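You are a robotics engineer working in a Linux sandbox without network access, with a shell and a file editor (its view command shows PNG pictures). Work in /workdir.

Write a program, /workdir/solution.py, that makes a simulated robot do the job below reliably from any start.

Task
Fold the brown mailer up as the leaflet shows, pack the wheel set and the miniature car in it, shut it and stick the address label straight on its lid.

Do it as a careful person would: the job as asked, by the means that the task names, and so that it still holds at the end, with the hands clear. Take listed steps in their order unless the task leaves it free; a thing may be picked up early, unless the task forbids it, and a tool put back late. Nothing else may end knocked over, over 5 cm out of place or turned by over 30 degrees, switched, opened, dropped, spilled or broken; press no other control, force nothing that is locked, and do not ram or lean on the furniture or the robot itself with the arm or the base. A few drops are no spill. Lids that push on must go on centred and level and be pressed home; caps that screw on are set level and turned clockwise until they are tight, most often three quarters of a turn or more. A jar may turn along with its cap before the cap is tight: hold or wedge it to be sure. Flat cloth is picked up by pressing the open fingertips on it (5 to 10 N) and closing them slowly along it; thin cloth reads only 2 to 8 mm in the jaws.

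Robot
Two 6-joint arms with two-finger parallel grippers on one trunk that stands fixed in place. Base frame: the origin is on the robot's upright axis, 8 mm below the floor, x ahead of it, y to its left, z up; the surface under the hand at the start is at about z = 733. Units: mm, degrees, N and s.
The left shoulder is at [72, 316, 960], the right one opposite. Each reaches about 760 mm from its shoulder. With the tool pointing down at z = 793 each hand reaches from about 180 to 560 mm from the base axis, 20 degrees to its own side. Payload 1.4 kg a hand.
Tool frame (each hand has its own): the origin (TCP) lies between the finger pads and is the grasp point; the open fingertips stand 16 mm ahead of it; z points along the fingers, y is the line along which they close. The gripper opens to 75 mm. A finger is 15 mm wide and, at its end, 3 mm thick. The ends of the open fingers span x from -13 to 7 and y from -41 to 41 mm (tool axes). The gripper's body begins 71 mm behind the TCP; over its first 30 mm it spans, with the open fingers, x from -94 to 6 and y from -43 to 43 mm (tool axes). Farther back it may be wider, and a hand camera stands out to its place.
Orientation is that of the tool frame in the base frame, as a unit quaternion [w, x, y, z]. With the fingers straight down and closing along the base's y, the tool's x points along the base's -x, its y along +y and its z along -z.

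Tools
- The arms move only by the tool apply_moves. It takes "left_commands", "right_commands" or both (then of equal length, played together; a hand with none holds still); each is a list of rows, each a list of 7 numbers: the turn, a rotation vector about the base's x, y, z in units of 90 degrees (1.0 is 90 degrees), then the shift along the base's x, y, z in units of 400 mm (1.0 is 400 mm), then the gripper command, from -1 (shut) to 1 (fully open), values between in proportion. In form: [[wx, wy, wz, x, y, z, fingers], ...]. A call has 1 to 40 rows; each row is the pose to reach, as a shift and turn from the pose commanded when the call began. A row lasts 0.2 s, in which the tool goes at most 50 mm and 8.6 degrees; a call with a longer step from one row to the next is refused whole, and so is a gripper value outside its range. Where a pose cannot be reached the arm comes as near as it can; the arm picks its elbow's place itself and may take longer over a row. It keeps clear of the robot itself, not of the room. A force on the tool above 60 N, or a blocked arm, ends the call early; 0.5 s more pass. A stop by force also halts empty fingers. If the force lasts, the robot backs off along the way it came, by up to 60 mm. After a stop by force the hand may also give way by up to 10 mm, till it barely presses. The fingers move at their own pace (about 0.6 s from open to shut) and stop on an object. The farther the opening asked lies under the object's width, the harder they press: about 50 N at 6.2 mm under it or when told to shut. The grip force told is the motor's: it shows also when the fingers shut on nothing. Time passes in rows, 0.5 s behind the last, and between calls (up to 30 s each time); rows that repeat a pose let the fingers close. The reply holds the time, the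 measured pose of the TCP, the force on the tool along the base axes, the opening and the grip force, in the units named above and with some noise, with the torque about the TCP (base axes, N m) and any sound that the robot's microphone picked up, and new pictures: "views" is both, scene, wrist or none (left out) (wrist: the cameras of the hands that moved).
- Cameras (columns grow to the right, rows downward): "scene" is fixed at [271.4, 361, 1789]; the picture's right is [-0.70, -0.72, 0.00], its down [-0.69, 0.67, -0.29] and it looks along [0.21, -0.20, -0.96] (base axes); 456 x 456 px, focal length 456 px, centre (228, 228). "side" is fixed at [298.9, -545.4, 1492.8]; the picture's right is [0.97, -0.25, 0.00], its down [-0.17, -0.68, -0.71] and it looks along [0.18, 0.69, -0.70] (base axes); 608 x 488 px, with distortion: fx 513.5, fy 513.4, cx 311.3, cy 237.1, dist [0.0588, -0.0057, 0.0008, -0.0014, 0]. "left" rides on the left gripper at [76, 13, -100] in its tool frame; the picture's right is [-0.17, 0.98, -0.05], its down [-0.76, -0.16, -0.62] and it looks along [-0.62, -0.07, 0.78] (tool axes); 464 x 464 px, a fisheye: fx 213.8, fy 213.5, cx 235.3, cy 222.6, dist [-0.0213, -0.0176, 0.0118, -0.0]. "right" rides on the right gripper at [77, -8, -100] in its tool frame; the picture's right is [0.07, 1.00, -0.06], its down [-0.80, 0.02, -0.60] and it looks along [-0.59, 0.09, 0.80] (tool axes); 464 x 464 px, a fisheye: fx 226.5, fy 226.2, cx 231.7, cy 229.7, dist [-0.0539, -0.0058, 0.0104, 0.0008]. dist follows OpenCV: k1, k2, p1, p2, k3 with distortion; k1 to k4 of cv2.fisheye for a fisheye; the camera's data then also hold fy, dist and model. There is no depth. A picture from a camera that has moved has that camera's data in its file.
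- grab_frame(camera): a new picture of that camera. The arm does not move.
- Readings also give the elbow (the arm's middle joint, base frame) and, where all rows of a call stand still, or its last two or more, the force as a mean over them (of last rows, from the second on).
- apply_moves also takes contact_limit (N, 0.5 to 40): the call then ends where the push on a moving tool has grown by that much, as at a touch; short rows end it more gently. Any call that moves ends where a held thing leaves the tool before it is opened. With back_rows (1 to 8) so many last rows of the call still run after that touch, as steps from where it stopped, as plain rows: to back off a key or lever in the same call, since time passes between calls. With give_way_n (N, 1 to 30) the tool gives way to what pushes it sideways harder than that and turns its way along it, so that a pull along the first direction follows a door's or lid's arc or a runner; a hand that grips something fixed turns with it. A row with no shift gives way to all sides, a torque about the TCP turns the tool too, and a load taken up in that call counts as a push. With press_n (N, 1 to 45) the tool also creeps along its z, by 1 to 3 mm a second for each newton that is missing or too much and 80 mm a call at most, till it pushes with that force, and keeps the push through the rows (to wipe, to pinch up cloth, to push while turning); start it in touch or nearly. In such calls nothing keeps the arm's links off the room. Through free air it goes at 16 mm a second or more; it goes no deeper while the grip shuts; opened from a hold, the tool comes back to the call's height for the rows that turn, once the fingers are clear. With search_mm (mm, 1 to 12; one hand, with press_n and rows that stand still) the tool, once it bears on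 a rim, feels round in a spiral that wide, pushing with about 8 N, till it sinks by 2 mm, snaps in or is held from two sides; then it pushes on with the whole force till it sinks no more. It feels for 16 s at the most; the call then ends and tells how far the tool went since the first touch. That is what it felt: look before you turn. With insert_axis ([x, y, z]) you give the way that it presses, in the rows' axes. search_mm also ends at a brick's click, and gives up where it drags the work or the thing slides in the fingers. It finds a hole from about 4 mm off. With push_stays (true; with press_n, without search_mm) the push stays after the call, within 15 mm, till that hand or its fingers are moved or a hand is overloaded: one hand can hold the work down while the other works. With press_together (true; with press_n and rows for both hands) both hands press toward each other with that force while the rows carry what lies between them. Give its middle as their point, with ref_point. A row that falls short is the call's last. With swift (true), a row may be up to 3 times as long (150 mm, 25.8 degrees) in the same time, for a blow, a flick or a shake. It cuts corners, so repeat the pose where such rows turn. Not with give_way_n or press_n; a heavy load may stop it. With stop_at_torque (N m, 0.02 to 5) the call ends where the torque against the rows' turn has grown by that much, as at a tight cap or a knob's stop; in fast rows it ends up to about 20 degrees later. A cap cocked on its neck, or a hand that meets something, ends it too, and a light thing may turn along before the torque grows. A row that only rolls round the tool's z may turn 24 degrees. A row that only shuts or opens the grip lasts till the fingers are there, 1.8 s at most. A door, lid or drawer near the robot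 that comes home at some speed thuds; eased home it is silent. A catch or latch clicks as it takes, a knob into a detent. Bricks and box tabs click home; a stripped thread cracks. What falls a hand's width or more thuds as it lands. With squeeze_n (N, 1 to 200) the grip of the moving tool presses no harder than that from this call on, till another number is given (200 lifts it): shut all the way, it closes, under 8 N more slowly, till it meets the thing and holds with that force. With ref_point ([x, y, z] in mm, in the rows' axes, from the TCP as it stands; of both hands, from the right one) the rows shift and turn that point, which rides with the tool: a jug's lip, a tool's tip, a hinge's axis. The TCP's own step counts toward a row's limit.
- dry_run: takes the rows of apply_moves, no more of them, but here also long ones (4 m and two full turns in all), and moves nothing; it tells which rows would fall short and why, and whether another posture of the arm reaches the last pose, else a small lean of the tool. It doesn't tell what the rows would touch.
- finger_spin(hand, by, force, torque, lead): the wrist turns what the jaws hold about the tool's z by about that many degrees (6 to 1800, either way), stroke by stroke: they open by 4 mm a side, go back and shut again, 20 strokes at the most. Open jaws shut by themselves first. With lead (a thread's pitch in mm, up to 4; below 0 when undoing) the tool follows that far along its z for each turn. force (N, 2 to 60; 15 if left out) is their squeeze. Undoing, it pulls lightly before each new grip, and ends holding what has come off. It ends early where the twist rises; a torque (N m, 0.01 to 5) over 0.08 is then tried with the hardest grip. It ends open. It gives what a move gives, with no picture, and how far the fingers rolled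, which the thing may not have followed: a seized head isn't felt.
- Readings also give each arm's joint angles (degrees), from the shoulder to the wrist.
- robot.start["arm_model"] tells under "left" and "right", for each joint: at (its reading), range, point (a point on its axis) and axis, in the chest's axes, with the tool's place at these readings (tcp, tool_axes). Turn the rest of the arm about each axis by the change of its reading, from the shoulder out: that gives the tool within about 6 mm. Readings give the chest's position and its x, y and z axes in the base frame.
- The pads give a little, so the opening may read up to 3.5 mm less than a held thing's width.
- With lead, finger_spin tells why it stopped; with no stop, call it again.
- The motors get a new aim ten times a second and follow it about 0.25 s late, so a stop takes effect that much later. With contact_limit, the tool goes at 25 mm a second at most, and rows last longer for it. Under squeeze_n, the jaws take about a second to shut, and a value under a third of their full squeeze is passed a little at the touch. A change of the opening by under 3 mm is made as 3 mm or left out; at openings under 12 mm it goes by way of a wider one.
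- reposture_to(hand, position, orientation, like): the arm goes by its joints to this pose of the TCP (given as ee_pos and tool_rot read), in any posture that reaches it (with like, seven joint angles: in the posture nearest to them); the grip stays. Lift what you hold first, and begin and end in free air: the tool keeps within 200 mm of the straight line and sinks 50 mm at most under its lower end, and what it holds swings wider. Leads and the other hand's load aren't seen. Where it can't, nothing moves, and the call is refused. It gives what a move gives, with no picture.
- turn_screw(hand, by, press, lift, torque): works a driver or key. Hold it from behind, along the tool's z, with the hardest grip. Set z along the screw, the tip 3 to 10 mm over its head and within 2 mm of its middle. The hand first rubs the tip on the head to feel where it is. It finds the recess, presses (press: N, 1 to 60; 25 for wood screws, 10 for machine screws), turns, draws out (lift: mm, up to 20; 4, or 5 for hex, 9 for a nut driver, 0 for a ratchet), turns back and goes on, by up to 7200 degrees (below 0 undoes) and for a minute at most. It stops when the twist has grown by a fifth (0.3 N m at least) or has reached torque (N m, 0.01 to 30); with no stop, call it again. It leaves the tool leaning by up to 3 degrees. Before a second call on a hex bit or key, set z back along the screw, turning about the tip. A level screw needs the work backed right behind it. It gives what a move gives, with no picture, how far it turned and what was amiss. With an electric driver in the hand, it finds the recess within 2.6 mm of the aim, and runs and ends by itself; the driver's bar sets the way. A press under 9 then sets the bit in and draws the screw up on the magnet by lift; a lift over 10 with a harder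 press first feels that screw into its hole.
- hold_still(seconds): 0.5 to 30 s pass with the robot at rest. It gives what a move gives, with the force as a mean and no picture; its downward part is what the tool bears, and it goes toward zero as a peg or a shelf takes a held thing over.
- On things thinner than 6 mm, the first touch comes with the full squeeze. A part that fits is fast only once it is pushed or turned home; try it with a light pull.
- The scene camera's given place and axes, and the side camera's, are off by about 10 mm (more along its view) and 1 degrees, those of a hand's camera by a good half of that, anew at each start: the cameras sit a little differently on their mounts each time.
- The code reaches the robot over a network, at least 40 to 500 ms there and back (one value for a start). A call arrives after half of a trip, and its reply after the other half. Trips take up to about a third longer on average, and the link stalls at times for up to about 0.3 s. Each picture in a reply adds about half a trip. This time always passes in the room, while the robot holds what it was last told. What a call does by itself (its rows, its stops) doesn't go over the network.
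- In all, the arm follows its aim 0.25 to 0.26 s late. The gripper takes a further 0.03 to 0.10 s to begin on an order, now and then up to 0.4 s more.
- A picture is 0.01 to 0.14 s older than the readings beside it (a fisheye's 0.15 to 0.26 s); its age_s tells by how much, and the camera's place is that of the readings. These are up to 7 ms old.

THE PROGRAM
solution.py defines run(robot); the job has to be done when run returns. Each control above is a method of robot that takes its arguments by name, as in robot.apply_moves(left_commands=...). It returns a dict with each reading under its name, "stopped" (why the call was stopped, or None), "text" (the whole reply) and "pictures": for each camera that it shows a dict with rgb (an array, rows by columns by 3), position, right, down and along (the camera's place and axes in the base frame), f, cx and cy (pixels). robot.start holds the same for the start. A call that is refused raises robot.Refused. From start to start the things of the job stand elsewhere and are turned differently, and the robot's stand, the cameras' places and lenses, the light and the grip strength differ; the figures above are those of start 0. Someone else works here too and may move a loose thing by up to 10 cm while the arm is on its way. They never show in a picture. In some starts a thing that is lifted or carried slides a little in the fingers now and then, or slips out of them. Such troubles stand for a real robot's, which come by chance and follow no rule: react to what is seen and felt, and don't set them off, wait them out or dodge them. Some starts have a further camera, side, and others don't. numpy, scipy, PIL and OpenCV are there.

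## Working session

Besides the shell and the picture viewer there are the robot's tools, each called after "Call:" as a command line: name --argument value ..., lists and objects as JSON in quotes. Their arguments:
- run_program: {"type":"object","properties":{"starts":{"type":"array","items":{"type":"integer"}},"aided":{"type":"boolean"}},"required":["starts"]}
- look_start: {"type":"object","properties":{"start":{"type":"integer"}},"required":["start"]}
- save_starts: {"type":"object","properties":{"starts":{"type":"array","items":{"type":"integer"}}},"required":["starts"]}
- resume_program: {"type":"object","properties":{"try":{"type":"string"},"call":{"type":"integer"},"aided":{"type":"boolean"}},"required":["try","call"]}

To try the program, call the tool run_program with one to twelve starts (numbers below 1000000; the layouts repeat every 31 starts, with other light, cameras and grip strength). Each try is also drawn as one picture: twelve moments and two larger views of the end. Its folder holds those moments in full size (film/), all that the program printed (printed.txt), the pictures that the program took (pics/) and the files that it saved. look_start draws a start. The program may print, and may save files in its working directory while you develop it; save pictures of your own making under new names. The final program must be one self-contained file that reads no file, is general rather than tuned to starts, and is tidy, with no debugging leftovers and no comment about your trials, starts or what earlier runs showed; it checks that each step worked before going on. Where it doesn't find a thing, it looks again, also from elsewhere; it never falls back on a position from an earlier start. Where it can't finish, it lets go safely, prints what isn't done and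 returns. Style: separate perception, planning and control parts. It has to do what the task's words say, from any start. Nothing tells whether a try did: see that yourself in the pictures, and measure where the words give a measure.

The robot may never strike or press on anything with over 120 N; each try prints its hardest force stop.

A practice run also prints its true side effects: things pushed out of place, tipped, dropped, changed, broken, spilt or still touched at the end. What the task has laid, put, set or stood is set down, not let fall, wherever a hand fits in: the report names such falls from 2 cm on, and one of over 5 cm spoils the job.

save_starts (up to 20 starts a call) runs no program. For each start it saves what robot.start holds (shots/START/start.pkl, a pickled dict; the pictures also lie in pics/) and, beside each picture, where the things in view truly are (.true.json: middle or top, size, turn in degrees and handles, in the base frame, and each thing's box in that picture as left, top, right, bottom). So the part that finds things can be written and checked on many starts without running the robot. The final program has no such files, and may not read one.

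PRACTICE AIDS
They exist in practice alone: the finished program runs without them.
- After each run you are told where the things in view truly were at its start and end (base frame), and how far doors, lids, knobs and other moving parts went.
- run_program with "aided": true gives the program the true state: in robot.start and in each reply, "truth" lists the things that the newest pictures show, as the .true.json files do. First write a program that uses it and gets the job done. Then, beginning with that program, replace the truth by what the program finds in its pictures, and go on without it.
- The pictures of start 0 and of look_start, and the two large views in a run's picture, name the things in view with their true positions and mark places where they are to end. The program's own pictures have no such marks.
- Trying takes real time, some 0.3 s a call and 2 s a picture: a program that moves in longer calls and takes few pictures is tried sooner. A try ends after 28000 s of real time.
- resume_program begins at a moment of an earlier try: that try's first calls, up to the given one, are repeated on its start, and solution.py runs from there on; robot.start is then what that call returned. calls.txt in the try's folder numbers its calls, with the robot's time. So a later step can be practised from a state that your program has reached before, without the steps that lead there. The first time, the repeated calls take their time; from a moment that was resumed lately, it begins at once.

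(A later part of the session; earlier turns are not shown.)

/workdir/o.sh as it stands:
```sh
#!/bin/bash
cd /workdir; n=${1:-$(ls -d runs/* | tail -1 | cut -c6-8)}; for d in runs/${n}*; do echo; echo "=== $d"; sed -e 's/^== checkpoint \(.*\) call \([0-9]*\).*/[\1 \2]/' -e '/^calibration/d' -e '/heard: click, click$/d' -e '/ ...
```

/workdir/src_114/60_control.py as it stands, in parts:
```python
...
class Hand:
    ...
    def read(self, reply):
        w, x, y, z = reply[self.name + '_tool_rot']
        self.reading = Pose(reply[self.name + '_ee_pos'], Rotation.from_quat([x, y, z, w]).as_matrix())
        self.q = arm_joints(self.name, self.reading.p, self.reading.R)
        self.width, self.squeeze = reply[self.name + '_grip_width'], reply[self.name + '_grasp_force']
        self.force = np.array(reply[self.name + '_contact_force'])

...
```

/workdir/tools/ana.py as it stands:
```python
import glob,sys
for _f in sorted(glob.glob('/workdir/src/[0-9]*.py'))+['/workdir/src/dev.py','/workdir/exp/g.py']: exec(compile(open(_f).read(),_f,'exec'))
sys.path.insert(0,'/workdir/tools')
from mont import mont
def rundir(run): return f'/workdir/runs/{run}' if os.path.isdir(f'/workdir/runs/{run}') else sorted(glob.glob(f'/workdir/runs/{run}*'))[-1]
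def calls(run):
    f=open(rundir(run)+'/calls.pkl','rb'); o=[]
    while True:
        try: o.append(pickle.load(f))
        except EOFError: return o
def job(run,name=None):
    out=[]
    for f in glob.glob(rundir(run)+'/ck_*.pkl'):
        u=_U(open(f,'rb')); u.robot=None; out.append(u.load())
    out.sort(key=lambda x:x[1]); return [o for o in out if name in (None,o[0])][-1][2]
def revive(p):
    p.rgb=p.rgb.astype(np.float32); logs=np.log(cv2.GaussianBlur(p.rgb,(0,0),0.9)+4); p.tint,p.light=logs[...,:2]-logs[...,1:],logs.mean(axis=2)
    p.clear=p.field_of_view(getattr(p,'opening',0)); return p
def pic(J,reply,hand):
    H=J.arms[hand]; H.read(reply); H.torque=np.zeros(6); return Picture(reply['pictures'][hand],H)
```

View /workdir/runs/115_start96/film.png

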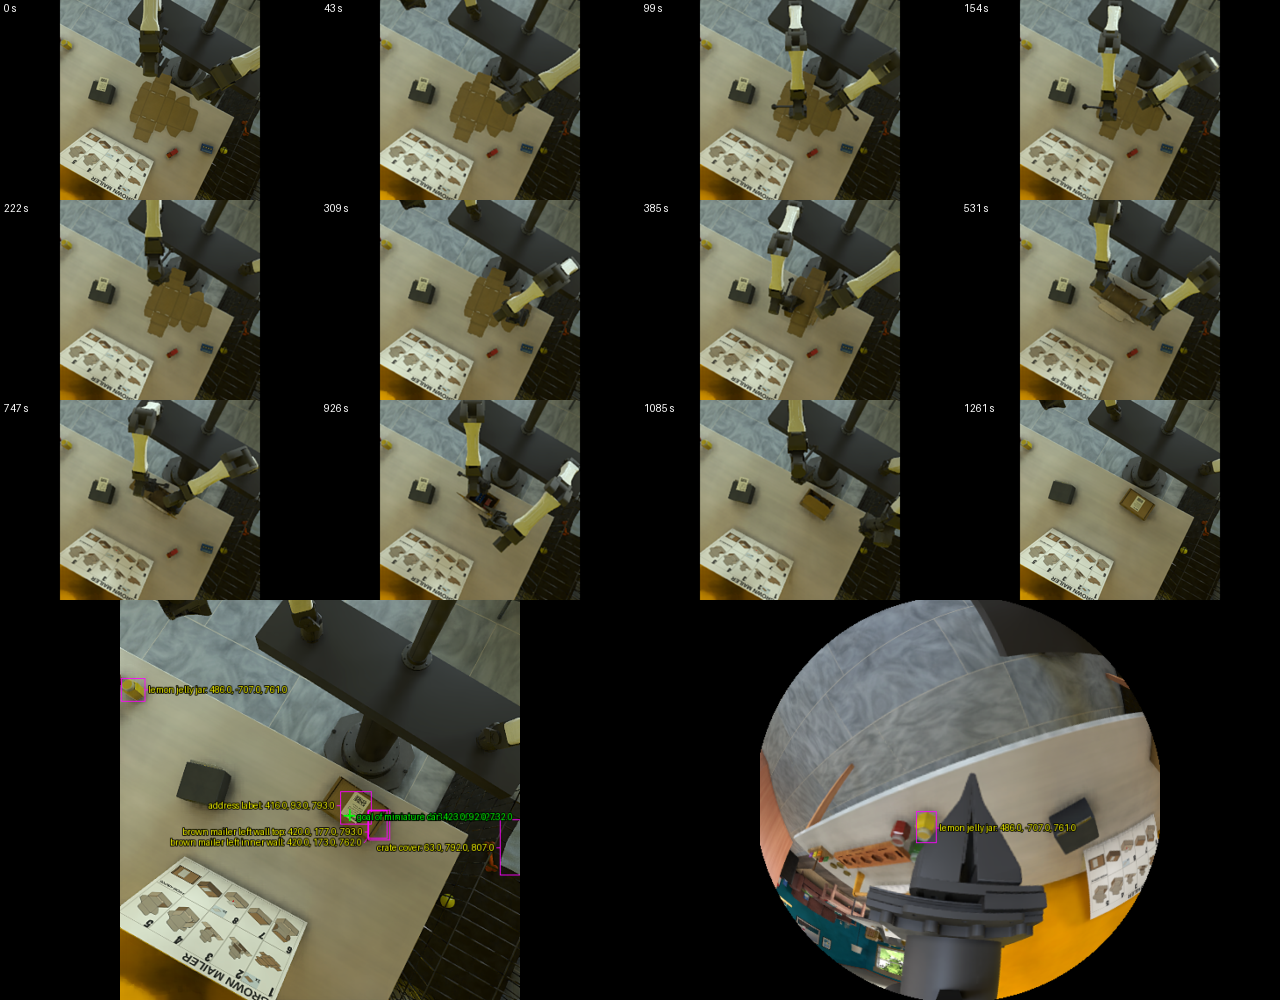

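Call:
run_program --starts '[110,112,113,115,116,117,118]' --aided true

```text
start 110: the program ran to its end; ended at 1251 s after 493 calls; force stops 0; side effects: none; picture: runs/116_start110/film.png
truly, at the start (base frame, mm): brown mailer middle [489.0, -57.0, 732.0], turned 47.0 degrees; wheel set middle [468.0, 274.0, 739.0], turned -106.0 degrees; brown mailer inside top [486.0, -54.0, 734.0], turned 47.0 degrees; miniature car middle [522.0, 161.0, 742.0], turned 103.0 degrees; address label middle [579.0, -485.0, 806.0], turned -102.0 degrees; brown mailer left inner wall middle [360.0, -195.0, 732.0], turned to 0.0 degrees (shut 90.0, open 0.0); brown mailer left wall top middle [383.0, -170.0, 732.0], turned to 0.0 degrees (shut 90.0, open 0.0); brown mailer tuck flap middle [307.0, 112.0, 732.0], turned to -0.0 degrees (shut 90.0, open 0.0); brown mailer left back ear middle [353.0, -79.0, 732.0], turned to 0.0 degrees (shut 90.0, open 0.0); brown mailer left outer wall middle [407.0, -144.0, 732.0], turned to -0.0 degrees (shut 90.0, open 0.0); brown mailer left lid wing middle [297.0, -15.0, 732.0], turned to 0.0 degrees (shut 90.0, open 0.0); brown mailer lid middle [365.0, 58.0, 732.0], turned to -0.0 degrees (shut 90.0, open 0.0); brown mailer left front ear middle [476.0, -193.0, 732.0], turned to -0.0 degrees (shut 90.0, open 0.0); brown mailer back wall middle [426.0, 1.0, 732.0], turned to -0.0 degrees (shut 90.0, open 0.0); brown mailer right lid wing middle [433.0, 132.0, 732.0], turned to 0.0 degrees (shut 90.0, open 0.0); brown mailer right back ear middle [501.0, 80.0, 732.0], turned to 0.0 degrees (shut 90.0, open 0.0)
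truly, at the end (base frame, mm): brown mailer middle [408.0, 95.0, 732.0], turned -90.0 degrees; wheel set middle [406.0, 73.0, 742.0], turned 179.0 degrees; brown mailer inside top [412.0, 95.0, 734.0], turned -90.0 degrees; miniature car middle [405.0, 131.0, 745.0], turned 177.0 degrees; address label middle [410.0, 94.0, 795.0], turned -89.0 degrees; crate cover middle [221.0, 782.0, 810.0], its own corners [[-60.0, 502.0, 811.0], [438.0, 463.0, 810.0], [503.0, 1059.0, 810.0], [5.0, 1098.0, 810.0]], 100% lying open; lemon jelly jar middle [377.0, -769.0, 763.0], turned -64.0 degrees; brown mailer left wall top middle [407.0, 180.0, 795.0], turned to 89.7 degrees (shut 90.0, open 0.0); brown mailer left front ear middle [377.0, 180.0, 763.0], turned to 89.5 degrees (shut 90.0, open 0.0); grape jelly jar middle [467.0, -777.0, 763.0], turned -115.0 degrees; brown mailer left outer wall middle [407.0, 183.0, 764.0], turned to 89.6 degrees (shut 90.0, open 0.0); brown mailer left inner wall middle [407.0, 176.0, 764.0], turned to 89.7 degrees (shut 90.0, open 0.0); brown mailer left lid wing middle [409.0, 171.0, 770.0], turned to 93.2 degrees (shut 90.0, open 0.0); cherry jelly jar middle [369.0, -853.0, 763.0], turned -98.0 degrees; brown mailer left back ear middle [437.0, 180.0, 762.0], turned to 89.5 degrees (shut 90.0, open 0.0); label feeder middle [622.0, -493.0, 768.0], turned -101.0 degrees
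truly, parts that move: brown mailer left inner wall turns from 90 (shut) to 0 (open) degrees: 0 at the start, 0 to 134.1 on the way, 89.7 at the end; brown mailer left wall top turns from 90 (shut) to 0 (open) degrees: 0 at the start, 0 to 91.8 on the way, 89.7 at the end; brown mailer tuck flap turns from 90 (shut) to 0 (open) degrees: -0 at the start, -55.8 to 112.9 on the way, 88.1 at the end; brown mailer left back ear turns from 90 (shut) to 0 (open) degrees: 0 at the start, -54.4 to 169 on the way, 89.5 at the end; brown mailer left outer wall turns from 90 (shut) to 0 (open) degrees: -0 at the start, -2 to 90.6 on the way, 89.6 at the end; brown mailer left lid wing turns from 90 (shut) to 0 (open) degrees: 0 at the start, -5.4 to 160.3 on the way, 93.2 at the end; brown mailer lid turns from 90 (shut) to 0 (open) degrees: -0 at the start, -19.2 to 91.5 on the way, 91.4 at the end; brown mailer left front ear turns from 90 (shut) to 0 (open) degrees: -0 at the start, -72.9 to 172 on the way, 89.5 at the end

start 112: the program ran to its end; ended at 1313 s after 495 calls; force stops 0; side effects: none; picture: runs/116_start112/film.png
truly, at the start (base frame, mm): brown mailer middle [366.0, -92.0, 732.0], turned -75.0 degrees; wheel set middle [377.0, 192.0, 740.0], turned -88.0 degrees; brown mailer inside top [370.0, -90.0, 734.0], turned -75.0 degrees; miniature car middle [277.0, 224.0, 740.0], turned 96.0 degrees; address label middle [364.0, -383.0, 806.0], turned -122.0 degrees; brown mailer right front ear middle [314.0, -218.0, 732.0], turned to -0.0 degrees (shut 90.0, open 0.0); brown mailer right outer wall middle [398.0, -207.0, 732.0], turned to -0.0 degrees (shut 90.0, open 0.0); brown mailer right wall top middle [407.0, -241.0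, 732.0], turned to 0.0 degrees (shut 90.0, open 0.0); brown mailer front wall middle [285.0, -114.0, 732.0], turned to 0.0 degrees (shut 90.0, open 0.0); brown mailer right inner wall middle [416.0, -274.0, 732.0], turned to 0.0 degrees (shut 90.0, open 0.0); brown mailer right back ear middle [476.0, -174.0, 732.0], turned to 0.0 degrees (shut 90.0, open 0.0); brown mailer left inner wall middle [317.0, 91.0, 732.0], turned to 0.0 degrees (shut 90.0, open 0.0); brown mailer left wall top middle [326.0, 58.0, 732.0], turned to 0.0 degrees (shut 90.0, open 0.0); brown mailer back wall middle [449.0, -69.0, 732.0], turned to -0.0 degrees (shut 90.0, open 0.0); label feeder middle [400.0, -405.0, 768.0], turned -122.0 degrees; brown mailer left outer wall middle [335.0, 24.0, 732.0], turned to -0.0 degrees (shut 90.0, open 0.0)
truly, at the end (base frame, mm): brown mailer middle [399.0, 82.0, 732.0], turned -92.0 degrees; wheel set middle [394.0, 62.0, 743.0], turned -3.0 degrees; brown mailer inside top [403.0, 82.0, 734.0], turned -92.0 degrees; miniature car middle [395.0, 120.0, 743.0], turned 176.0 degrees; address label middle [397.0, 82.0, 794.0], turned -92.0 degrees; lemon jelly jar middle [244.0, -680.0, 763.0], turned -117.0 degrees; label feeder middle [400.0, -405.0, 768.0], turned -122.0 degrees; grape jelly jar middle [377.0, -651.0, 763.0], turned -81.0 degrees; cherry jelly jar middle [302.0, -799.0, 763.0], turned -94.0 degrees; jelly jar lid middle [466.0, -708.0, 737.0], turned -123.0 degrees; mint jelly jar middle [392.0, -800.0, 763.0], turned -43.0 degrees; peach jelly jar middle [539.0, -626.0, 763.0], turned -72.0 degrees; brown mailer left wall top middle [403.0, 168.0, 795.0], turned to 88.9 degrees (shut 90.0, open 0.0); brown mailer left front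 ear middle [372.0, 169.0, 763.0], turned to 89.5 degrees (shut 90.0, open 0.0); crate cover middle [16.0, 817.0, 809.0], its own corners [[-241.0, 515.0, 811.0], [259.0, 518.0, 809.0], [274.0, 1118.0, 809.0], [-226.0, 1115.0, 810.0]], 100% lying open; brown mailer left outer wall middle [403.0, 171.0, 764.0], turned to 89.6 degrees (shut 90.0, open 0.0)
truly, parts that move: brown mailer right front ear turns from 90 (shut) to 0 (open) degrees: -0 at the start, -75 to 171.6 on the way, 89.5 at the end; brown mailer right outer wall turns from 90 (shut) to 0 (open) degrees: -0 at the start, -0.1 to 90.7 on the way, 89.6 at the end; brown mailer right wall top turns from 90 (shut) to 0 (open) degrees: 0 at the start, 0 to 90.8 on the way, 89.5 at the end; brown mailer front wall turns from 90 (shut) to 0 (open) degrees: 0 at the start, 0 to 160.1 on the way, 89.2 at the end; brown mailer right inner wall turns from 90 (shut) to 0 (open) degrees: 0 at the start, 0 to 134.8 on the way, 89.8 at the end; brown mailer right back ear turns from 90 (shut) to 0 (open) degrees: 0 at the start, -53.6 to 172 on the way, 89.9 at the end; brown mailer left inner wall turns from 90 (shut) to 0 (open) degrees: 0 at the start, 0 to 135.4 on the way, 90.5 at the end; brown mailer left wall top turns from 90 (shut) to 0 (open) degrees: 0 at the start, 0 to 91.9 on the way, 88.9 at the end

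start 113: the program ran to its end; ended at 1373 s after 507 calls; force stops 0; side effects: none; picture: runs/116_start113/film.png
truly, at the start (base frame, mm): brown mailer middle [491.0, -28.0, 736.0], turned -40.0 degrees; wheel set middle [522.0, 263.0, 743.0], turned 92.0 degrees; brown mailer inside top [493.0, -25.0, 737.0], turned -40.0 degrees; miniature car middle [461.0, 190.0, 745.0], turned -33.0 degrees; address label middle [478.0, -405.0, 809.0], turned -135.0 degrees; brown mailer left front ear middle [354.0, -22.0, 736.0], turned to -0.0 degrees (shut 90.0, open 0.0); brown mailer front wall middle [436.0, -93.0, 736.0], turned to 0.0 degrees (shut 90.0, open 0.0); brown mailer left inner wall middle [347.0, 94.0, 736.0], turned to 0.0 degrees (shut 90.0, open 0.0); brown mailer left wall top middle [373.0, 72.0, 736.0], turned to 0.0 degrees (shut 90.0, open 0.0); brown mailer left outer wall middle [399.0, 49.0, 736.0], turned to -0.0 degrees (shut 90.0, open 0.0); brown mailer right front ear middle [519.0, -162.0, 736.0], turned to -0.0 degrees (shut 90.0, open 0.0); brown mailer left back ear middle [462.0, 106.0, 736.0], turned to 0.0 degrees (shut 90.0, open 0.0); brown mailer left lid wing middle [524.0, 165.0, 736.0], turned to 0.0 degrees (shut 90.0, open 0.0); brown mailer right outer wall middle [582.0, -106.0, 736.0], turned to -0.0 degrees (shut 90.0, open 0.0); brown mailer back wall middle [546.0, 37.0, 736.0], turned to -0.0 degrees (shut 90.0, open 0.0); brown mailer right wall top middle [609.0, -129.0, 736.0], turned to 0.0 degrees (shut 90.0, open 0.0)
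truly, at the end (base frame, mm): brown mailer middle [394.0, 97.0, 736.0], turned -89.0 degrees; wheel set middle [394.0, 74.0, 746.0], turned 0.0 degrees; brown mailer inside top [398.0, 97.0, 737.0], turned -89.0 degrees; miniature car middle [394.0, 133.0, 748.0], turned -1.0 degrees; address label middle [394.0, 97.0, 798.0], turned -89.0 degrees; crate cover middle [190.0, 772.0, 813.0], its own corners [[-96.0, 497.0, 815.0], [401.0, 450.0, 813.0], [476.0, 1045.0, 813.0], [-22.0, 1092.0, 813.0]], 100% lying open; label feeder middle [508.0, -436.0, 772.0], turned -135.0 degrees; lemon jelly jar middle [323.0, -781.0, 766.0], turned -65.0 degrees; brown mailer left wall top middle [392.0, 182.0, 799.0], turned to 90.5 degrees (shut 90.0, open 0.0); grape jelly jar middle [412.0, -790.0, 766.0], turned -116.0 degrees; brown mailer left front ear middle [362.0, 182.0, 766.0], turned to 89.5 degrees (shut 90.0, open 0.0); brown mailer left outer wall middle [392.0, 186.0, 767.0], turned to 89.6 degrees (shut 90.0, open 0.0); brown mailer left inner wall middle [392.0, 178.0, 768.0], turned to 88.8 degrees (shut 90.0, open 0.0); brown mailer left lid wing middle [394.0, 172.0, 773.0], turned to 94.8 degrees (shut 90.0, open 0.0); peach jelly jar middle [508.0, -740.0, 766.0], turned -82.0 degrees; brown mailer left back ear middle [422.0, 183.0, 765.0], turned to 89.5 degrees (shut 90.0, open 0.0)
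truly, parts that move: brown mailer left front ear turns from 90 (shut) to 0 (open) degrees: -0 at the start, -75.7 to 172 on the way, 89.5 at the end; brown mailer front wall turns from 90 (shut) to 0 (open) degrees: 0 at the start, 0 to 160.3 on the way, 89.3 at the end; brown mailer left inner wall turns from 90 (shut) to 0 (open) degrees: 0 at the start, 0 to 135.6 on the way, 88.8 at the end; brown mailer left wall top turns from 90 (shut) to 0 (open) degrees: 0 at the start, 0 to 92.5 on the way, 90.5 at the end; brown mailer left outer wall turns from 90 (shut) to 0 (open) degrees: -0 at the start, -1.3 to 90.7 on the way, 89.6 at the end; brown mailer right front ear turns from 90 (shut) to 0 (open) degrees: -0 at the start, -75.1 to 171.9 on the way, 90 at the end; brown mailer left back ear turns from 90 (shut) to 0 (open) degrees: 0 at the start, -52.3 to 170 on the way, 89.5 at the end; brown mailer left lid wing turns from 90 (shut) to 0 (open) degrees: 0 at the start, -4.8 to 163 on the way, 94.8 at the end

start 115: the program ran to its end; ended at 1250 s after 500 calls; force stops 0; side effects: none; picture: runs/116_start115/film.png
truly, at the start (base frame, mm): brown mailer middle [398.0, 82.0, 733.0], turned -118.0 degrees; wheel set middle [363.0, 303.0, 741.0], turned 92.0 degrees; brown mailer inside top [402.0, 80.0, 735.0], turned -118.0 degrees; miniature car middle [436.0, 453.0, 742.0], turned 50.0 degrees; address label middle [415.0, -287.0, 807.0], turned -106.0 degrees; brown mailer right front ear middle [273.0, 26.0, 733.0], turned to -0.0 degrees (shut 90.0, open 0.0); brown mailer right wall top middle [325.0, -54.0, 733.0], turned to 0.0 degrees (shut 90.0, open 0.0); brown mailer right outer wall middle [342.0, -24.0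, 733.0], turned to -0.0 degrees (shut 90.0, open 0.0); brown mailer right inner wall middle [309.0, -85.0, 733.0], turned to 0.0 degrees (shut 90.0, open 0.0); brown mailer right back ear middle [421.0, -53.0, 733.0], turned to 0.0 degrees (shut 90.0, open 0.0); brown mailer front wall middle [324.0, 122.0, 733.0], turned to 0.0 degrees (shut 90.0, open 0.0); brown mailer left front ear middle [376.0, 217.0, 733.0], turned to -0.0 degrees (shut 90.0, open 0.0); brown mailer back wall middle [473.0, 42.0, 733.0], turned to -0.0 degrees (shut 90.0, open 0.0); brown mailer right lid wing middle [499.0, -86.0, 733.0], turned to 0.0 degrees (shut 90.0, open 0.0); brown mailer left wall top middle [472.0, 218.0, 733.0], turned to 0.0 degrees (shut 90.0, open 0.0); brown mailer left outer wall middle [455.0, 188.0, 733.0], turned to -0.0 degrees (shut 90.0, open 0.0)
truly, at the end (base frame, mm): brown mailer middle [414.0, 99.0, 733.0], turned -90.0 degrees; wheel set middle [409.0, 80.0, 744.0], turned 178.0 degrees; brown mailer inside top [418.0, 99.0, 735.0], turned -90.0 degrees; miniature car middle [410.0, 139.0, 745.0], turned -1.0 degrees; address label middle [412.0, 99.0, 796.0], turned -90.0 degrees; lemon jelly jar middle [375.0, -613.0, 764.0], turned -62.0 degrees; cherry jelly jar middle [405.0, -653.0, 764.0], turned -90.0 degrees; grape jelly jar middle [484.0, -598.0, 764.0], turned -164.0 degrees; label feeder middle [456.0, -299.0, 769.0], turned -106.0 degrees; mint jelly jar middle [495.0, -648.0, 764.0], turned -39.0 degrees; brown mailer left wall top middle [414.0, 184.0, 797.0], turned to 89.6 degrees (shut 90.0, open 0.0); peach jelly jar middle [593.0, -478.0, 764.0], turned -79.0 degrees; brown mailer left front ear middle [384.0, 184.0, 764.0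], turned to 89.7 degrees (shut 90.0, open 0.0); jelly jar lid middle [570.0, -607.0, 738.0], turned -74.0 degrees; brown mailer left outer wall middle [414.0, 188.0, 765.0], turned to 89.6 degrees (shut 90.0, open 0.0); brown mailer left inner wall middle [414.0, 180.0, 766.0], turned to 89.8 degrees (shut 90.0, open 0.0)
truly, parts that move: brown mailer right front ear turns from 90 (shut) to 0 (open) degrees: -0 at the start, -73.2 to 169.3 on the way, 89.5 at the end; brown mailer right wall top turns from 90 (shut) to 0 (open) degrees: 0 at the start, 0 to 98.2 on the way, 93.8 at the end; brown mailer right outer wall turns from 90 (shut) to 0 (open) degrees: -0 at the start, -0.1 to 90.6 on the way, 89.6 at the end; brown mailer right inner wall turns from 90 (shut) to 0 (open) degrees: 0 at the start, 0 to 110.4 on the way, 85.5 at the end; brown mailer right back ear turns from 90 (shut) to 0 (open) degrees: 0 at the start, -57 to 172 on the way, 89.6 at the end; brown mailer front wall turns from 90 (shut) to 0 (open) degrees: 0 at the start, 0 to 159.6 on the way, 89.2 at the end; brown mailer left front ear turns from 90 (shut) to 0 (open) degrees: -0 at the start, -73.2 to 172 on the way, 89.7 at the end; brown mailer back wall turns from 90 (shut) to 0 (open) degrees: -0 at the start, -0 to 154.6 on the way, 91.2 at the end

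start 116: the program ran to its end; ended at 1367 s after 515 calls; force stops 0; side effects: none; picture: runs/116_start116/film.png
truly, at the start (base frame, mm): brown mailer middle [291.0, 31.0, 719.0], turned -87.0 degrees; wheel set middle [435.0, 450.0, 726.0], turned -43.0 degrees; brown mailer inside top [295.0, 31.0, 720.0], turned -87.0 degrees; miniature car middle [356.0, 327.0, 727.0], turned 85.0 degrees; address label middle [420.0, -295.0, 792.0], turned -80.0 degrees; brown mailer right outer wall middle [297.0, -89.0, 719.0], turned to -0.0 degrees (shut 90.0, open 0.0); brown mailer front wall middle [207.0, 27.0, 719.0], turned to -0.0 degrees (shut 90.0, open 0.0); brown mailer right front ear middle [213.0, -81.0, 719.0], turned to -0.0 degrees (shut 90.0, open 0.0); brown mailer right wall top middle [299.0, -124.0, 719.0], turned to 0.0 degrees (shut 90.0, open 0.0); brown mailer back wall middle [377.0, 35.0, 719.0], turned to -0.0 degrees (shut 90.0, open 0.0); brown mailer right back ear middle [380.0, -73.0, 719.0], turned to 0.0 degrees (shut 90.0, open 0.0); brown mailer left inner wall middle [282.0, 220.0, 719.0], turned to 0.0 degrees (shut 90.0, open 0.0); brown mailer right inner wall middle [301.0, -158.0, 719.0], turned to 0.0 degrees (shut 90.0, open 0.0); brown mailer left wall top middle [284.0, 186.0, 719.0], turned to 0.0 degrees (shut 90.0, open 0.0); brown mailer left front ear middle [203.0, 135.0, 719.0], turned to -0.0 degrees (shut 90.0, open 0.0); brown mailer left outer wall middle [286.0, 151.0, 719.0], turned to -0.0 degrees (shut 90.0, open 0.0)
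truly, at the end (base frame, mm): brown mailer middle [405.0, 97.0, 719.0], turned -90.0 degrees; wheel set middle [400.0, 76.0, 729.0], turned 0.0 degrees; brown mailer inside top [409.0, 97.0, 720.0], turned -90.0 degrees; miniature car middle [396.0, 134.0, 730.0], turned 180.0 degrees; address label middle [408.0, 95.0, 781.0], turned -90.0 degrees; lemon jelly jar middle [309.0, -636.0, 749.0], turned -58.0 degrees; grape jelly jar middle [360.0, -660.0, 749.0], turned -61.0 degrees; cherry jelly jar middle [310.0, -721.0, 749.0], turned -92.0 degrees; mint jelly jar middle [400.0, -719.0, 749.0], turned -41.0 degrees; label feeder middle [462.0, -288.0, 755.0], turned -80.0 degrees; brown mailer left wall top middle [405.0, 182.0, 782.0], turned to 89.0 degrees (shut 90.0, open 0.0); brown mailer left front ear middle [375.0, 182.0, 749.0], turned to 89.5 degrees (shut 90.0, open 0.0); jelly jar lid middle [490.0, -728.0, 723.0], turned -89.0 degrees; brown mailer left outer wall middle [405.0, 185.0, 750.0], turned to 89.6 degrees (shut 90.0, open 0.0); brown mailer left inner wall middle [405.0, 178.0, 751.0], turned to 90.3 degrees (shut 90.0, open 0.0); brown mailer left lid wing middle [406.0, 172.0, 756.0], turned to 95.3 degrees (shut 90.0, open 0.0)
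truly, parts that move: brown mailer right outer wall turns from 90 (shut) to 0 (open) degrees: -0 at the start, -0.1 to 90.6 on the way, 89.6 at the end; brown mailer front wall turns from 90 (shut) to 0 (open) degrees: -0 at the start, -0 to 159.5 on the way, 89.2 at the end; brown mailer right front ear turns from 90 (shut) to 0 (open) degrees: -0 at the start, -72.9 to 171 on the way, 89.5 at the end; brown mailer right wall top turns from 90 (shut) to 0 (open) degrees: 0 at the start, -0.1 to 98.1 on the way, 93.7 at the end; brown mailer back wall turns from 90 (shut) to 0 (open) degrees: -0 at the start, -0.2 to 156.5 on the way, 91.2 at the end; brown mailer right back ear turns from 90 (shut) to 0 (open) degrees: 0 at the start, -63.4 to 171.8 on the way, 89.5 at the end; brown mailer left inner wall turns from 90 (shut) to 0 (open) degrees: 0 at the start, -0.8 to 127.6 on the way, 90.3 at the end; brown mailer right inner wall turns from 90 (shut) to 0 (open) degrees: 0 at the start, -0.4 to 110.5 on the way, 85.6 at the end

start 117: the program ran to its end; ended at 1177 s after 481 calls; force stops 0; side effects: none; picture: runs/116_start117/film.png
truly, at the start (base frame, mm): brown mailer middle [381.0, 20.0, 735.0], turned 162.0 degrees; wheel set middle [526.0, 185.0, 743.0], turned 81.0 degrees; brown mailer inside top [380.0, 16.0, 737.0], turned 162.0 degrees; miniature car middle [409.0, 296.0, 743.0], turned 40.0 degrees; address label middle [385.0, -403.0, 809.0], turned -96.0 degrees; brown mailer right front ear middle [305.0, 134.0, 735.0], turned to -0.0 degrees (shut 90.0, open 0.0); brown mailer lid middle [328.0, -140.0, 735.0], turned to -0.0 degrees (shut 90.0, open 0.0); brown mailer left lid wing middle [423.0, -171.0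, 735.0], turned to 0.0 degrees (shut 90.0, open 0.0); brown mailer tuck flap middle [303.0, -215.0, 735.0], turned to -0.0 degrees (shut 90.0, open 0.0); brown mailer right outer wall middle [267.0, 58.0, 735.0], turned to -0.0 degrees (shut 90.0, open 0.0); brown mailer right wall top middle [234.0, 69.0, 735.0], turned to -0.0 degrees (shut 90.0, open 0.0); brown mailer front wall middle [408.0, 101.0, 735.0], turned to 0.0 degrees (shut 90.0, open 0.0); brown mailer back wall middle [354.0, -61.0, 735.0], turned to -0.0 degrees (shut 90.0, open 0.0); brown mailer left back ear middle [458.0, -93.0, 735.0], turned to 0.0 degrees (shut 90.0, open 0.0); brown mailer right inner wall middle [202.0, 80.0, 735.0], turned to -0.0 degrees (shut 90.0, open 0.0); brown mailer right lid wing middle [233.0, -108.0, 735.0], turned to 0.0 degrees (shut 90.0, open 0.0)
truly, at the end (base frame, mm): brown mailer middle [441.0, 155.0, 735.0], turned -80.0 degrees; wheel set middle [443.0, 132.0, 746.0], turned -170.0 degrees; brown mailer inside top [445.0, 155.0, 737.0], turned -80.0 degrees; miniature car middle [434.0, 189.0, 746.0], turned 9.0 degrees; address label middle [439.0, 153.0, 798.0], turned -80.0 degrees; lemon jelly jar middle [209.0, -701.0, 766.0], turned -67.0 degrees; label feeder middle [427.0, -407.0, 771.0], turned -96.0 degrees; grape jelly jar middle [297.0, -713.0, 766.0], turned -118.0 degrees; peach jelly jar middle [344.0, -701.0, 766.0], turned -44.0 degrees; cherry jelly jar middle [197.0, -785.0, 766.0], turned -101.0 degrees; brown mailer left wall top middle [426.0, 239.0, 798.0], turned to 89.1 degrees (shut 90.0, open 0.0); mint jelly jar middle [286.0, -797.0, 766.0], turned -50.0 degrees; jelly jar lid middle [384.0, -746.0, 740.0], turned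 -98.0 degrees; brown mailer left front ear middle [396.0, 233.0, 766.0], turned to 89.5 degrees (shut 90.0, open 0.0); brown mailer left outer wall middle [426.0, 242.0, 767.0], turned to 89.6 degrees (shut 90.0, open 0.0); brown mailer left inner wall middle [427.0, 235.0, 768.0], turned to 90.2 degrees (shut 90.0, open 0.0)
truly, parts that move: brown mailer right front ear turns from 90 (shut) to 0 (open) degrees: -0 at the start, -71.7 to 171.1 on the way, 90 at the end; brown mailer lid turns from 90 (shut) to 0 (open) degrees: -0 at the start, -24.2 to 91.5 on the way, 91.4 at the end; brown mailer left lid wing turns from 90 (shut) to 0 (open) degrees: 0 at the start, -7.5 to 162 on the way, 93.9 at the end; brown mailer tuck flap turns from 90 (shut) to 0 (open) degrees: -0 at the start, -56.5 to 118.4 on the way, 88.2 at the end; brown mailer right outer wall turns from 90 (shut) to 0 (open) degrees: -0 at the start, -0.1 to 90.6 on the way, 89.6 at the end; brown mailer right wall top turns from 90 (shut) to 0 (open) degrees: -0 at the start, -0 to 91.9 on the way, 90.6 at the end; brown mailer front wall turns from 90 (shut) to 0 (open) degrees: 0 at the start, 0 to 159.2 on the way, 89.3 at the end; brown mailer back wall turns from 90 (shut) to 0 (open) degrees: -0 at the start, -0 to 152 on the way, 91.1 at the end

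start 118: the program ran to its end; ended at 1243 s after 482 calls; force stops 0; side effects: none; picture: runs/116_start118/film.png
truly, at the start (base frame, mm): brown mailer middle [425.0, -39.0, 719.0], turned -116.0 degrees; wheel set middle [595.0, 215.0, 727.0], turned -139.0 degrees; brown mailer inside top [428.0, -41.0, 721.0], turned -116.0 degrees; miniature car middle [470.0, 261.0, 728.0], turned -164.0 degrees; address label middle [330.0, -469.0, 793.0], turned -96.0 degrees; brown mailer right front ear middle [302.0, -100.0, 719.0], turned to -0.0 degrees (shut 90.0, open 0.0); brown mailer right wall top middle [356.0, -178.0, 719.0], turned to 0.0 degrees (shut 90.0, open 0.0); brown mailer right inner wall middle [341.0, -209.0, 719.0], turned to 0.0 degrees (shut 90.0, open 0.0); brown mailer right outer wall middle [372.0, -147.0, 719.0], turned to -0.0 degrees (shut 90.0, open 0.0); brown mailer right back ear middle [452.0, -174.0, 719.0], turned to 0.0 degrees (shut 90.0, open 0.0); brown mailer front wall middle [349.0, -2.0, 719.0], turned to 0.0 degrees (shut 90.0, open 0.0); brown mailer back wall middle [501.0, -77.0, 719.0], turned to -0.0 degrees (shut 90.0, open 0.0); brown mailer right lid wing middle [532.0, -204.0, 719.0], turned to 0.0 degrees (shut 90.0, open 0.0); brown mailer left front ear middle [397.0, 95.0, 719.0], turned to -0.0 degrees (shut 90.0, open 0.0); brown mailer lid middle [576.0, -114.0, 719.0], turned to -0.0 degrees (shut 90.0, open 0.0); brown mailer left outer wall middle [477.0, 68.0, 719.0], turned to -0.0 degrees (shut 90.0, open 0.0)
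truly, at the end (base frame, mm): brown mailer middle [402.0, 92.0, 719.0], turned -90.0 degrees; wheel set middle [399.0, 70.0, 730.0], turned 178.0 degrees; brown mailer inside top [406.0, 92.0, 721.0], turned -90.0 degrees; miniature car middle [396.0, 126.0, 731.0], turned 180.0 degrees; address label middle [404.0, 93.0, 782.0], turned -90.0 degrees; label feeder middle [373.0, -474.0, 755.0], turned -96.0 degrees; crate cover middle [126.0, 800.0, 796.0], its own corners [[-142.0, 507.0, 798.0], [357.0, 492.0, 797.0], [393.0, 1091.0, 797.0], [-106.0, 1106.0, 797.0]], 100% lying open; lemon jelly jar middle [357.0, -741.0, 750.0], turned -62.0 degrees; grape jelly jar middle [447.0, -745.0, 750.0], turned -113.0 degrees; brown mailer left wall top middle [403.0, 177.0, 782.0], turned to 89.7 degrees (shut 90.0, open 0.0); brown mailer left front ear middle [372.0, 177.0, 750.0], turned to 89.5 degrees (shut 90.0, open 0.0); cherry jelly jar middle [353.0, -826.0, 750.0], turned -96.0 degrees; brown mailer left outer wall middle [403.0, 180.0, 751.0], turned to 89.6 degrees (shut 90.0, open 0.0); brown mailer left inner wall middle [403.0, 173.0, 751.0], turned to 89.7 degrees (shut 90.0, open 0.0); brown mailer left lid wing middle [404.0, 167.0, 757.0], turned to 93.6 degrees (shut 90.0, open 0.0); peach jelly jar middle [540.0, -689.0, 750.0], turned -79.0 degrees
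truly, parts that move: brown mailer right front ear turns from 90 (shut) to 0 (open) degrees: -0 at the start, -73.6 to 172 on the way, 89.8 at the end; brown mailer right wall top turns from 90 (shut) to 0 (open) degrees: 0 at the start, 0 to 90.7 on the way, 89.4 at the end; brown mailer right inner wall turns from 90 (shut) to 0 (open) degrees: 0 at the start, -0.1 to 135.9 on the way, 90 at the end; brown mailer right outer wall turns from 90 (shut) to 0 (open) degrees: -0 at the start, -0.1 to 90.6 on the way, 89.6 at the end; brown mailer right back ear turns from 90 (shut) to 0 (open) degrees: 0 at the start, -63.1 to 169.9 on the way, 89.9 at the end; brown mailer front wall turns from 90 (shut) to 0 (open) degrees: 0 at the start, 0 to 159.7 on the way, 89.2 at the end; brown mailer back wall turns from 90 (shut) to 0 (open) degrees: -0 at the start, -0 to 156.4 on the way, 91.2 at the end; brown mailer right lid wing turns from 90 (shut) to 0 (open) degrees: 0 at the start, -1.5 to 161.4 on the way, 94.1 at the end
```

```bash
cd /workdir && ./o.sh 116 | grep -v '^label r'
```

```text
=== runs/116_start110
table [357.6 380.9 733.8] -4 484.0 feeder [615.4 -498.9] -102 stations 430,40,10:3 450,0,-90:0 450,0,-90:0 450,0,-90:0 410,100,-90:4
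[survey 20][slide_blank 79]
 #102 r[-45 -72 25] e[-5 11 -8] F[1 -1 -36] w55 F=4
 #103 r[-45 -79 11] e[-5 27 -8] F[0 -6 -26] w0 moved[0 -11 0] t0
[prise_edges 120][back_wall 154]
 #165 r[42 -71 47] e[-15 -6 -8] F[7 3 1] w0 F=61
[front_wall 178][left_ears 226][left_wall 246]
 #280 fit 0.78 [1 -1 0] rbe=105(99)
[right_ears 280][right_wall 297][pack 333]
 #346 l[-35 85 149] e[2 -5 10] F[2 4 -3] w2 flap=113 lW=-5 lid=-19 B=85 moved[2 6 -2] t0
[crease_lid 386]
 #403 l[-15 26 150] e[0 -1 -2] F[0 -1 -2] w55 flap=103 lid=7
#406 stopped in row 2 (left hand): the held thing left the tool
 #409 l[-15 -23 77] e[-1 -9 -4] F[0 2 -6] w51 flap=100 lid=82 rI=86 rT=94
 #410 l[-15 -42 72] e[-2 11 -7] F[-2 -3 -3] w75 flap=93 lid=86
 #411 l[-15 -42 60] e[-3 12 -3] F[0 -1 -7] w75 flap=88 lid=91
 #412 l[-15 -42 60] e[-4 12 -5] F[0 0 -19] w75 
 #413 r[118 -25 100] e[3 0 -11] F[0 -2 1] w0 
 #417 l[-15 -41 70] e[-2 0 -4] F[0 -1 2] w75 moved[2 -7 0] t0
[shut 422]
label l [1.5 -6.8 -1.1] 0.85
label l [-1.8 -3.1 0.4] 0.85
[stick_label 443]
label l [0.8 3.8 0.8] 1.00
[smooth_label 487]
=== runs/116_start112
table [207.4 440.8 730.6] 0 464.0 feeder [411.4 -393.2] -120 stations 420,40,10:1 440,40,-90:2 440,40,-90:0 430,0,-90:0 400,100,-90:3
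[survey 20][slide_blank 88][prise_edges 116][back_wall 150]
 #161 r[42 -71 47] e[-18 -4 -7] F[6 3 1] w0 F=65
[front_wall 173][left_ears 221][left_wall 248][right_ears 282][right_wall 297][pack 342]
 #377 r[105 -100 106] e[-1 1 0] F[1 -1 0] w40 moved[0 -9 0] t0
[crease_lid 395]
 #412 l[-15 26 150] e[-1 0 -2] F[-1 -2 -3] w55 lid=9 flap=103
 #417 l[-15 -23 77] e[-2 -16 -4] F[1 0 -7] w48 lid=82 flap=96
[shut 427]
label l [0.8 -5.2 -0.8] 0.87
[stick_label 445]
label l [0.7 -0.8 0.4] 1.00
[smooth_label 489]
=== runs/116_start113
table [346.5 399.6 736.6] -12 512.0 feeder [511.8 -438.9] -135 stations 410,40,10:1 450,20,-90:0 450,20,-90:0 450,20,-90:1 400,100,-90:3
[survey 20][slide_blank 102][prise_edges 130][back_wall 164]
 #175 r[42 -71 47] e[-16 -4 -7] F[6 3 2] w0 F=64
[front_wall 188][left_ears 236][left_wall 264][right_ears 298][right_wall 318][pack 354]
 #367 l[-35 85 149] e[3 -5 11] F[2 4 -2] w2 lW=-5 B=85 lid=-19 flap=112 moved[3 9 -2] t0
[crease_lid 407]
 #424 l[-15 26 150] e[1 0 -1] F[0 0 -3] w56 lid=8 flap=102
 #429 l[-15 -23 77] e[3 -5 4] F[2 3 -7] w50 lid=77
 #430 l[-15 -42 72] e[-2 1 -8] F[-1 -2 -2] w75 lid=90 flap=90 moved[-3 -7 3] t0
[shut 439]
label l [2.2 -7.9 0.4] 0.87
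[stick_label 457]
label l [0. 1.1 0.4] 1.00
[smooth_label 501]
=== runs/116_start115
table [217.3 570.9 734.2] 3 508.0 feeder [443.3 -306.6] -108 stations 420,40,10:2 430,20,-90:0 380,120,-80:3 460,0,-90:0 400,100,-90:3
[survey 20][slide_blank 82]
 #93 l[0 245 10] e[-2 10 3] F[0 -1 -7] w74 flap=11
 #106 r[-45 -79 11] e[-5 21 -9] F[0 -7 -27] w0 F=12 moved[0 -7 0] t0
[prise_edges 110][back_wall 144][front_wall 168][left_ears 216][left_wall 235][right_ears 278]
 #287 r[76 30 20] e[2 -10 -11] F[1 0 -27] w28 rT=92
[right_wall 291][pack 343][crease_lid 396]
 #413 l[-15 26 150] e[-2 1 -1] F[0 -1 -2] w56 lid=8 flap=100
#418 stopped in row 3 (left hand): the held thing left the tool
 #419 l[-15 -23 77] e[-3 2 -2] F[-1 1 -4] w50 rT=95 rI=85 lid=74 flap=102
 #423 r[118 -25 100] e[4 -1 -13] F[0 -1 1] w0 
[shut 432]
label l [0.7 -6.4 -0.8] 0.85
[stick_label 450]
label l [0.7 -0.4 0.7] 1.00
[smooth_label 494]
=== runs/116_start116
table [197.8 512.3 721.8] 0 468.0 feeder [461.8 -289.7] -81 stations 420,40,10:1 430,20,-90:0 380,140,-80:4 450,20,-90:3 410,100,-90:3
[survey 20][slide_blank 89][prise_edges 117][back_wall 151][front_wall 174][left_ears 222][left_wall 248][right_ears 291][right_wall 305]
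 #338 l[539 358 725] e[9 1 15] F[1 1 -3] w55 
Backing off: the hand came down on something
[pack 359][crease_lid 412]
 #429 l[-15 26 150] e[-1 0 -1] F[-1 -2 -2] w55 lid=9 flap=101
 #434 l[-15 -23 77] e[-2 5 2] F[-1 1 -4] w50 lid=66 flap=109
[shut 444]
label l [-2.6 -6. 1.1] 0.85
label l [-2.5 -4.2 0.1] 0.87
[stick_label 465]
label l [1.9 4.5 -0.4] 1.00
[smooth_label 509]
=== runs/116_start117
table [251.8 452.2 739.5] -8 492.0 feeder [416.7 -406.9] -93 stations 410,40,10:2 420,20,-90:1 420,20,-90:3 420,20,-90:2 430,160,-80:9
[survey 20][slide_blank 90][prise_edges 118][back_wall 152]
 #163 r[42 -71 47] e[-14 -4 -7] F[6 2 1] w0 F=62
[front_wall 175][left_ears 223][left_wall 243][right_ears 277][right_wall 292][pack 328][crease_lid 381]
 #398 l[-15 26 150] e[0 -1 -1] F[2 2 -1] w56 lid=9 flap=102
 #403 l[-15 -23 77] e[-2 -4 -1] F[1 4 -5] w50 lid=74 flap=107
[shut 413]
label l [1.1 -9.1 0. ] 0.81
[stick_label 431]
label l [1.1 -1.5 0.4] 1.00
[smooth_label 475]
=== runs/116_start118
table [292.9 410.9 716.9] -1 460.0 feeder [389.2 -469.7] -93 stations 420,20,0:1 450,0,-90:0 450,0,-90:0 450,0,-90:0 410,100,-90:2
[survey 20][slide_blank 89][prise_edges 117][back_wall 151]
 #162 r[42 -71 47] e[-20 -7 -10] F[5 4 0] w0 F=60
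 #171 r[42 -14 25] e[-2 11 -2] F[0 4 -12] w0 rfe=-74 F=160 lfe=-74
[front_wall 175]
 #217 fit 0.68 [1 0 0] lbe=103(99)
[left_ears 223][left_wall 244][right_ears 278][right_wall 293][pack 329][crease_lid 382]
 #399 l[-15 26 150] e[-1 0 -3] F[0 -1 -1] w55 lid=8 flap=104
 #404 l[-15 -23 77] e[-6 -10 -5] F[2 4 -7] w50 lid=78 flap=99
[shut 414]
label l [2.2 -11.3 -0.4] 0.85
[stick_label 432]
label l [-0.7 2.3 0.8] 1.00
[smooth_label 476]
```

```bash
cd /workdir && ls v | head -40; ls runs/116_start110 runs/116_start110/film | head -60
```

```text
a.png
b.png
blank_avg.png
body.png
c.png
end.png
goods.pkl
lab.png
s0.png
scenes.png
side_054.png
side_055.png
side_056.png
runs/116_start110:
calls.pkl
calls.txt
ck_1032.50_467.6_-163.5.pkl
ck_1118.40_426.5_-63.7.pkl
ck_1171.20_435.9_108.4.pkl
ck_1239.70_475.2_-507.5.pkl
ck_245.00_356.7_-507.8.pkl
ck_331.90_233.9_-171.5.pkl
ck_413.10_371.4_-77.3.pkl
ck_460.80_379.0_-239.1.pkl
ck_589.60_411.8_-144.3.pkl
ck_646.30_395.6_-44.7.pkl
ck_67.70_431.2_-410.7.pkl
ck_735.20_443.0_-222.9.pkl
ck_786.50_443.9_-173.9.pkl
ck_877.40_422.3_-508.6.pkl
film
film.png
fit_049.pkl
fit_053.pkl
fit_054.pkl
fit_057.pkl
fit_081.pkl
fit_093.pkl
fit_095.pkl
fit_107.pkl
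fit_108.pkl
fit_120.pkl
fit_125.pkl
fit_153.pkl
fit_178.pkl
fit_189.pkl
fit_194.pkl
fit_206.pkl
fit_220.pkl
fit_232.pkl
fit_246.pkl
fit_254.pkl
fit_266.pkl
fit_280.pkl
fit_281.pkl
fit_297.pkl
fit_301.pkl
fit_316.pkl
fit_331.pkl
fit_335.pkl
fit_354.pkl
fit_370.pkl
fit_386.pkl
fit_396.pkl
fit_422.pkl
fit_433.pkl
fit_437.pkl
fit_440.pkl
fit_487.pkl
out.txt
pics
printed.txt
solution.py
```

```bash
cd /workdir && cat > /tmp/a.py <<'E'
exec(open('/workdir/tools/ana.py').read())
ims=[]
for run in ['116_start110','116_start112','116_start113','116_start115','116_start116','116_start117','116_start118','114_start96','114_start98','114_start99','114_start94','114_start104']:
    J=job(run,'survey'); C=calls(run)
    st=[c for c in C if 'scene' in c[2].get('pictures',{})]
    if not st: print(run,'no scene'); continue
    p=st[0][2]['pictures']['scene']
    T=J.table
    xs=np.arange(T.depth+330,T.depth-20,-1.5); ys=np.arange(-150,-950,-1.5)
    gx,gy=np.meshgrid(xs,ys,indexing='ij')
    G=T.pose@np.stack([gx,gy,np.maximum(gx-T.depth,0)*0.5],-1)
    Q=(G.reshape(-1,3)-np.array(p['position']))@np.array([p['right'],p['down'],p['along']]).T
    uv=(Q[:,:2]/Q[:,2:]*p['f']+[p['cx'],p['cy']]).reshape(G.shape[:2]+(2,)).astype(np.float32)
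    ims.append(cv2.remap(np.ascontiguousarray(p['rgb'][...,::-1]),uv[...,0],uv[...,1],cv2.INTER_CUBIC))
print(len(ims))
ims+=[ims[0]*0]*(12-len(ims))
cv2.imwrite('/tmp/m.png',np.vstack([np.hstack(ims[i:i+3]) for i in range(0,12,3)]))
E
python3 /tmp/a.py
```

```text
12
```

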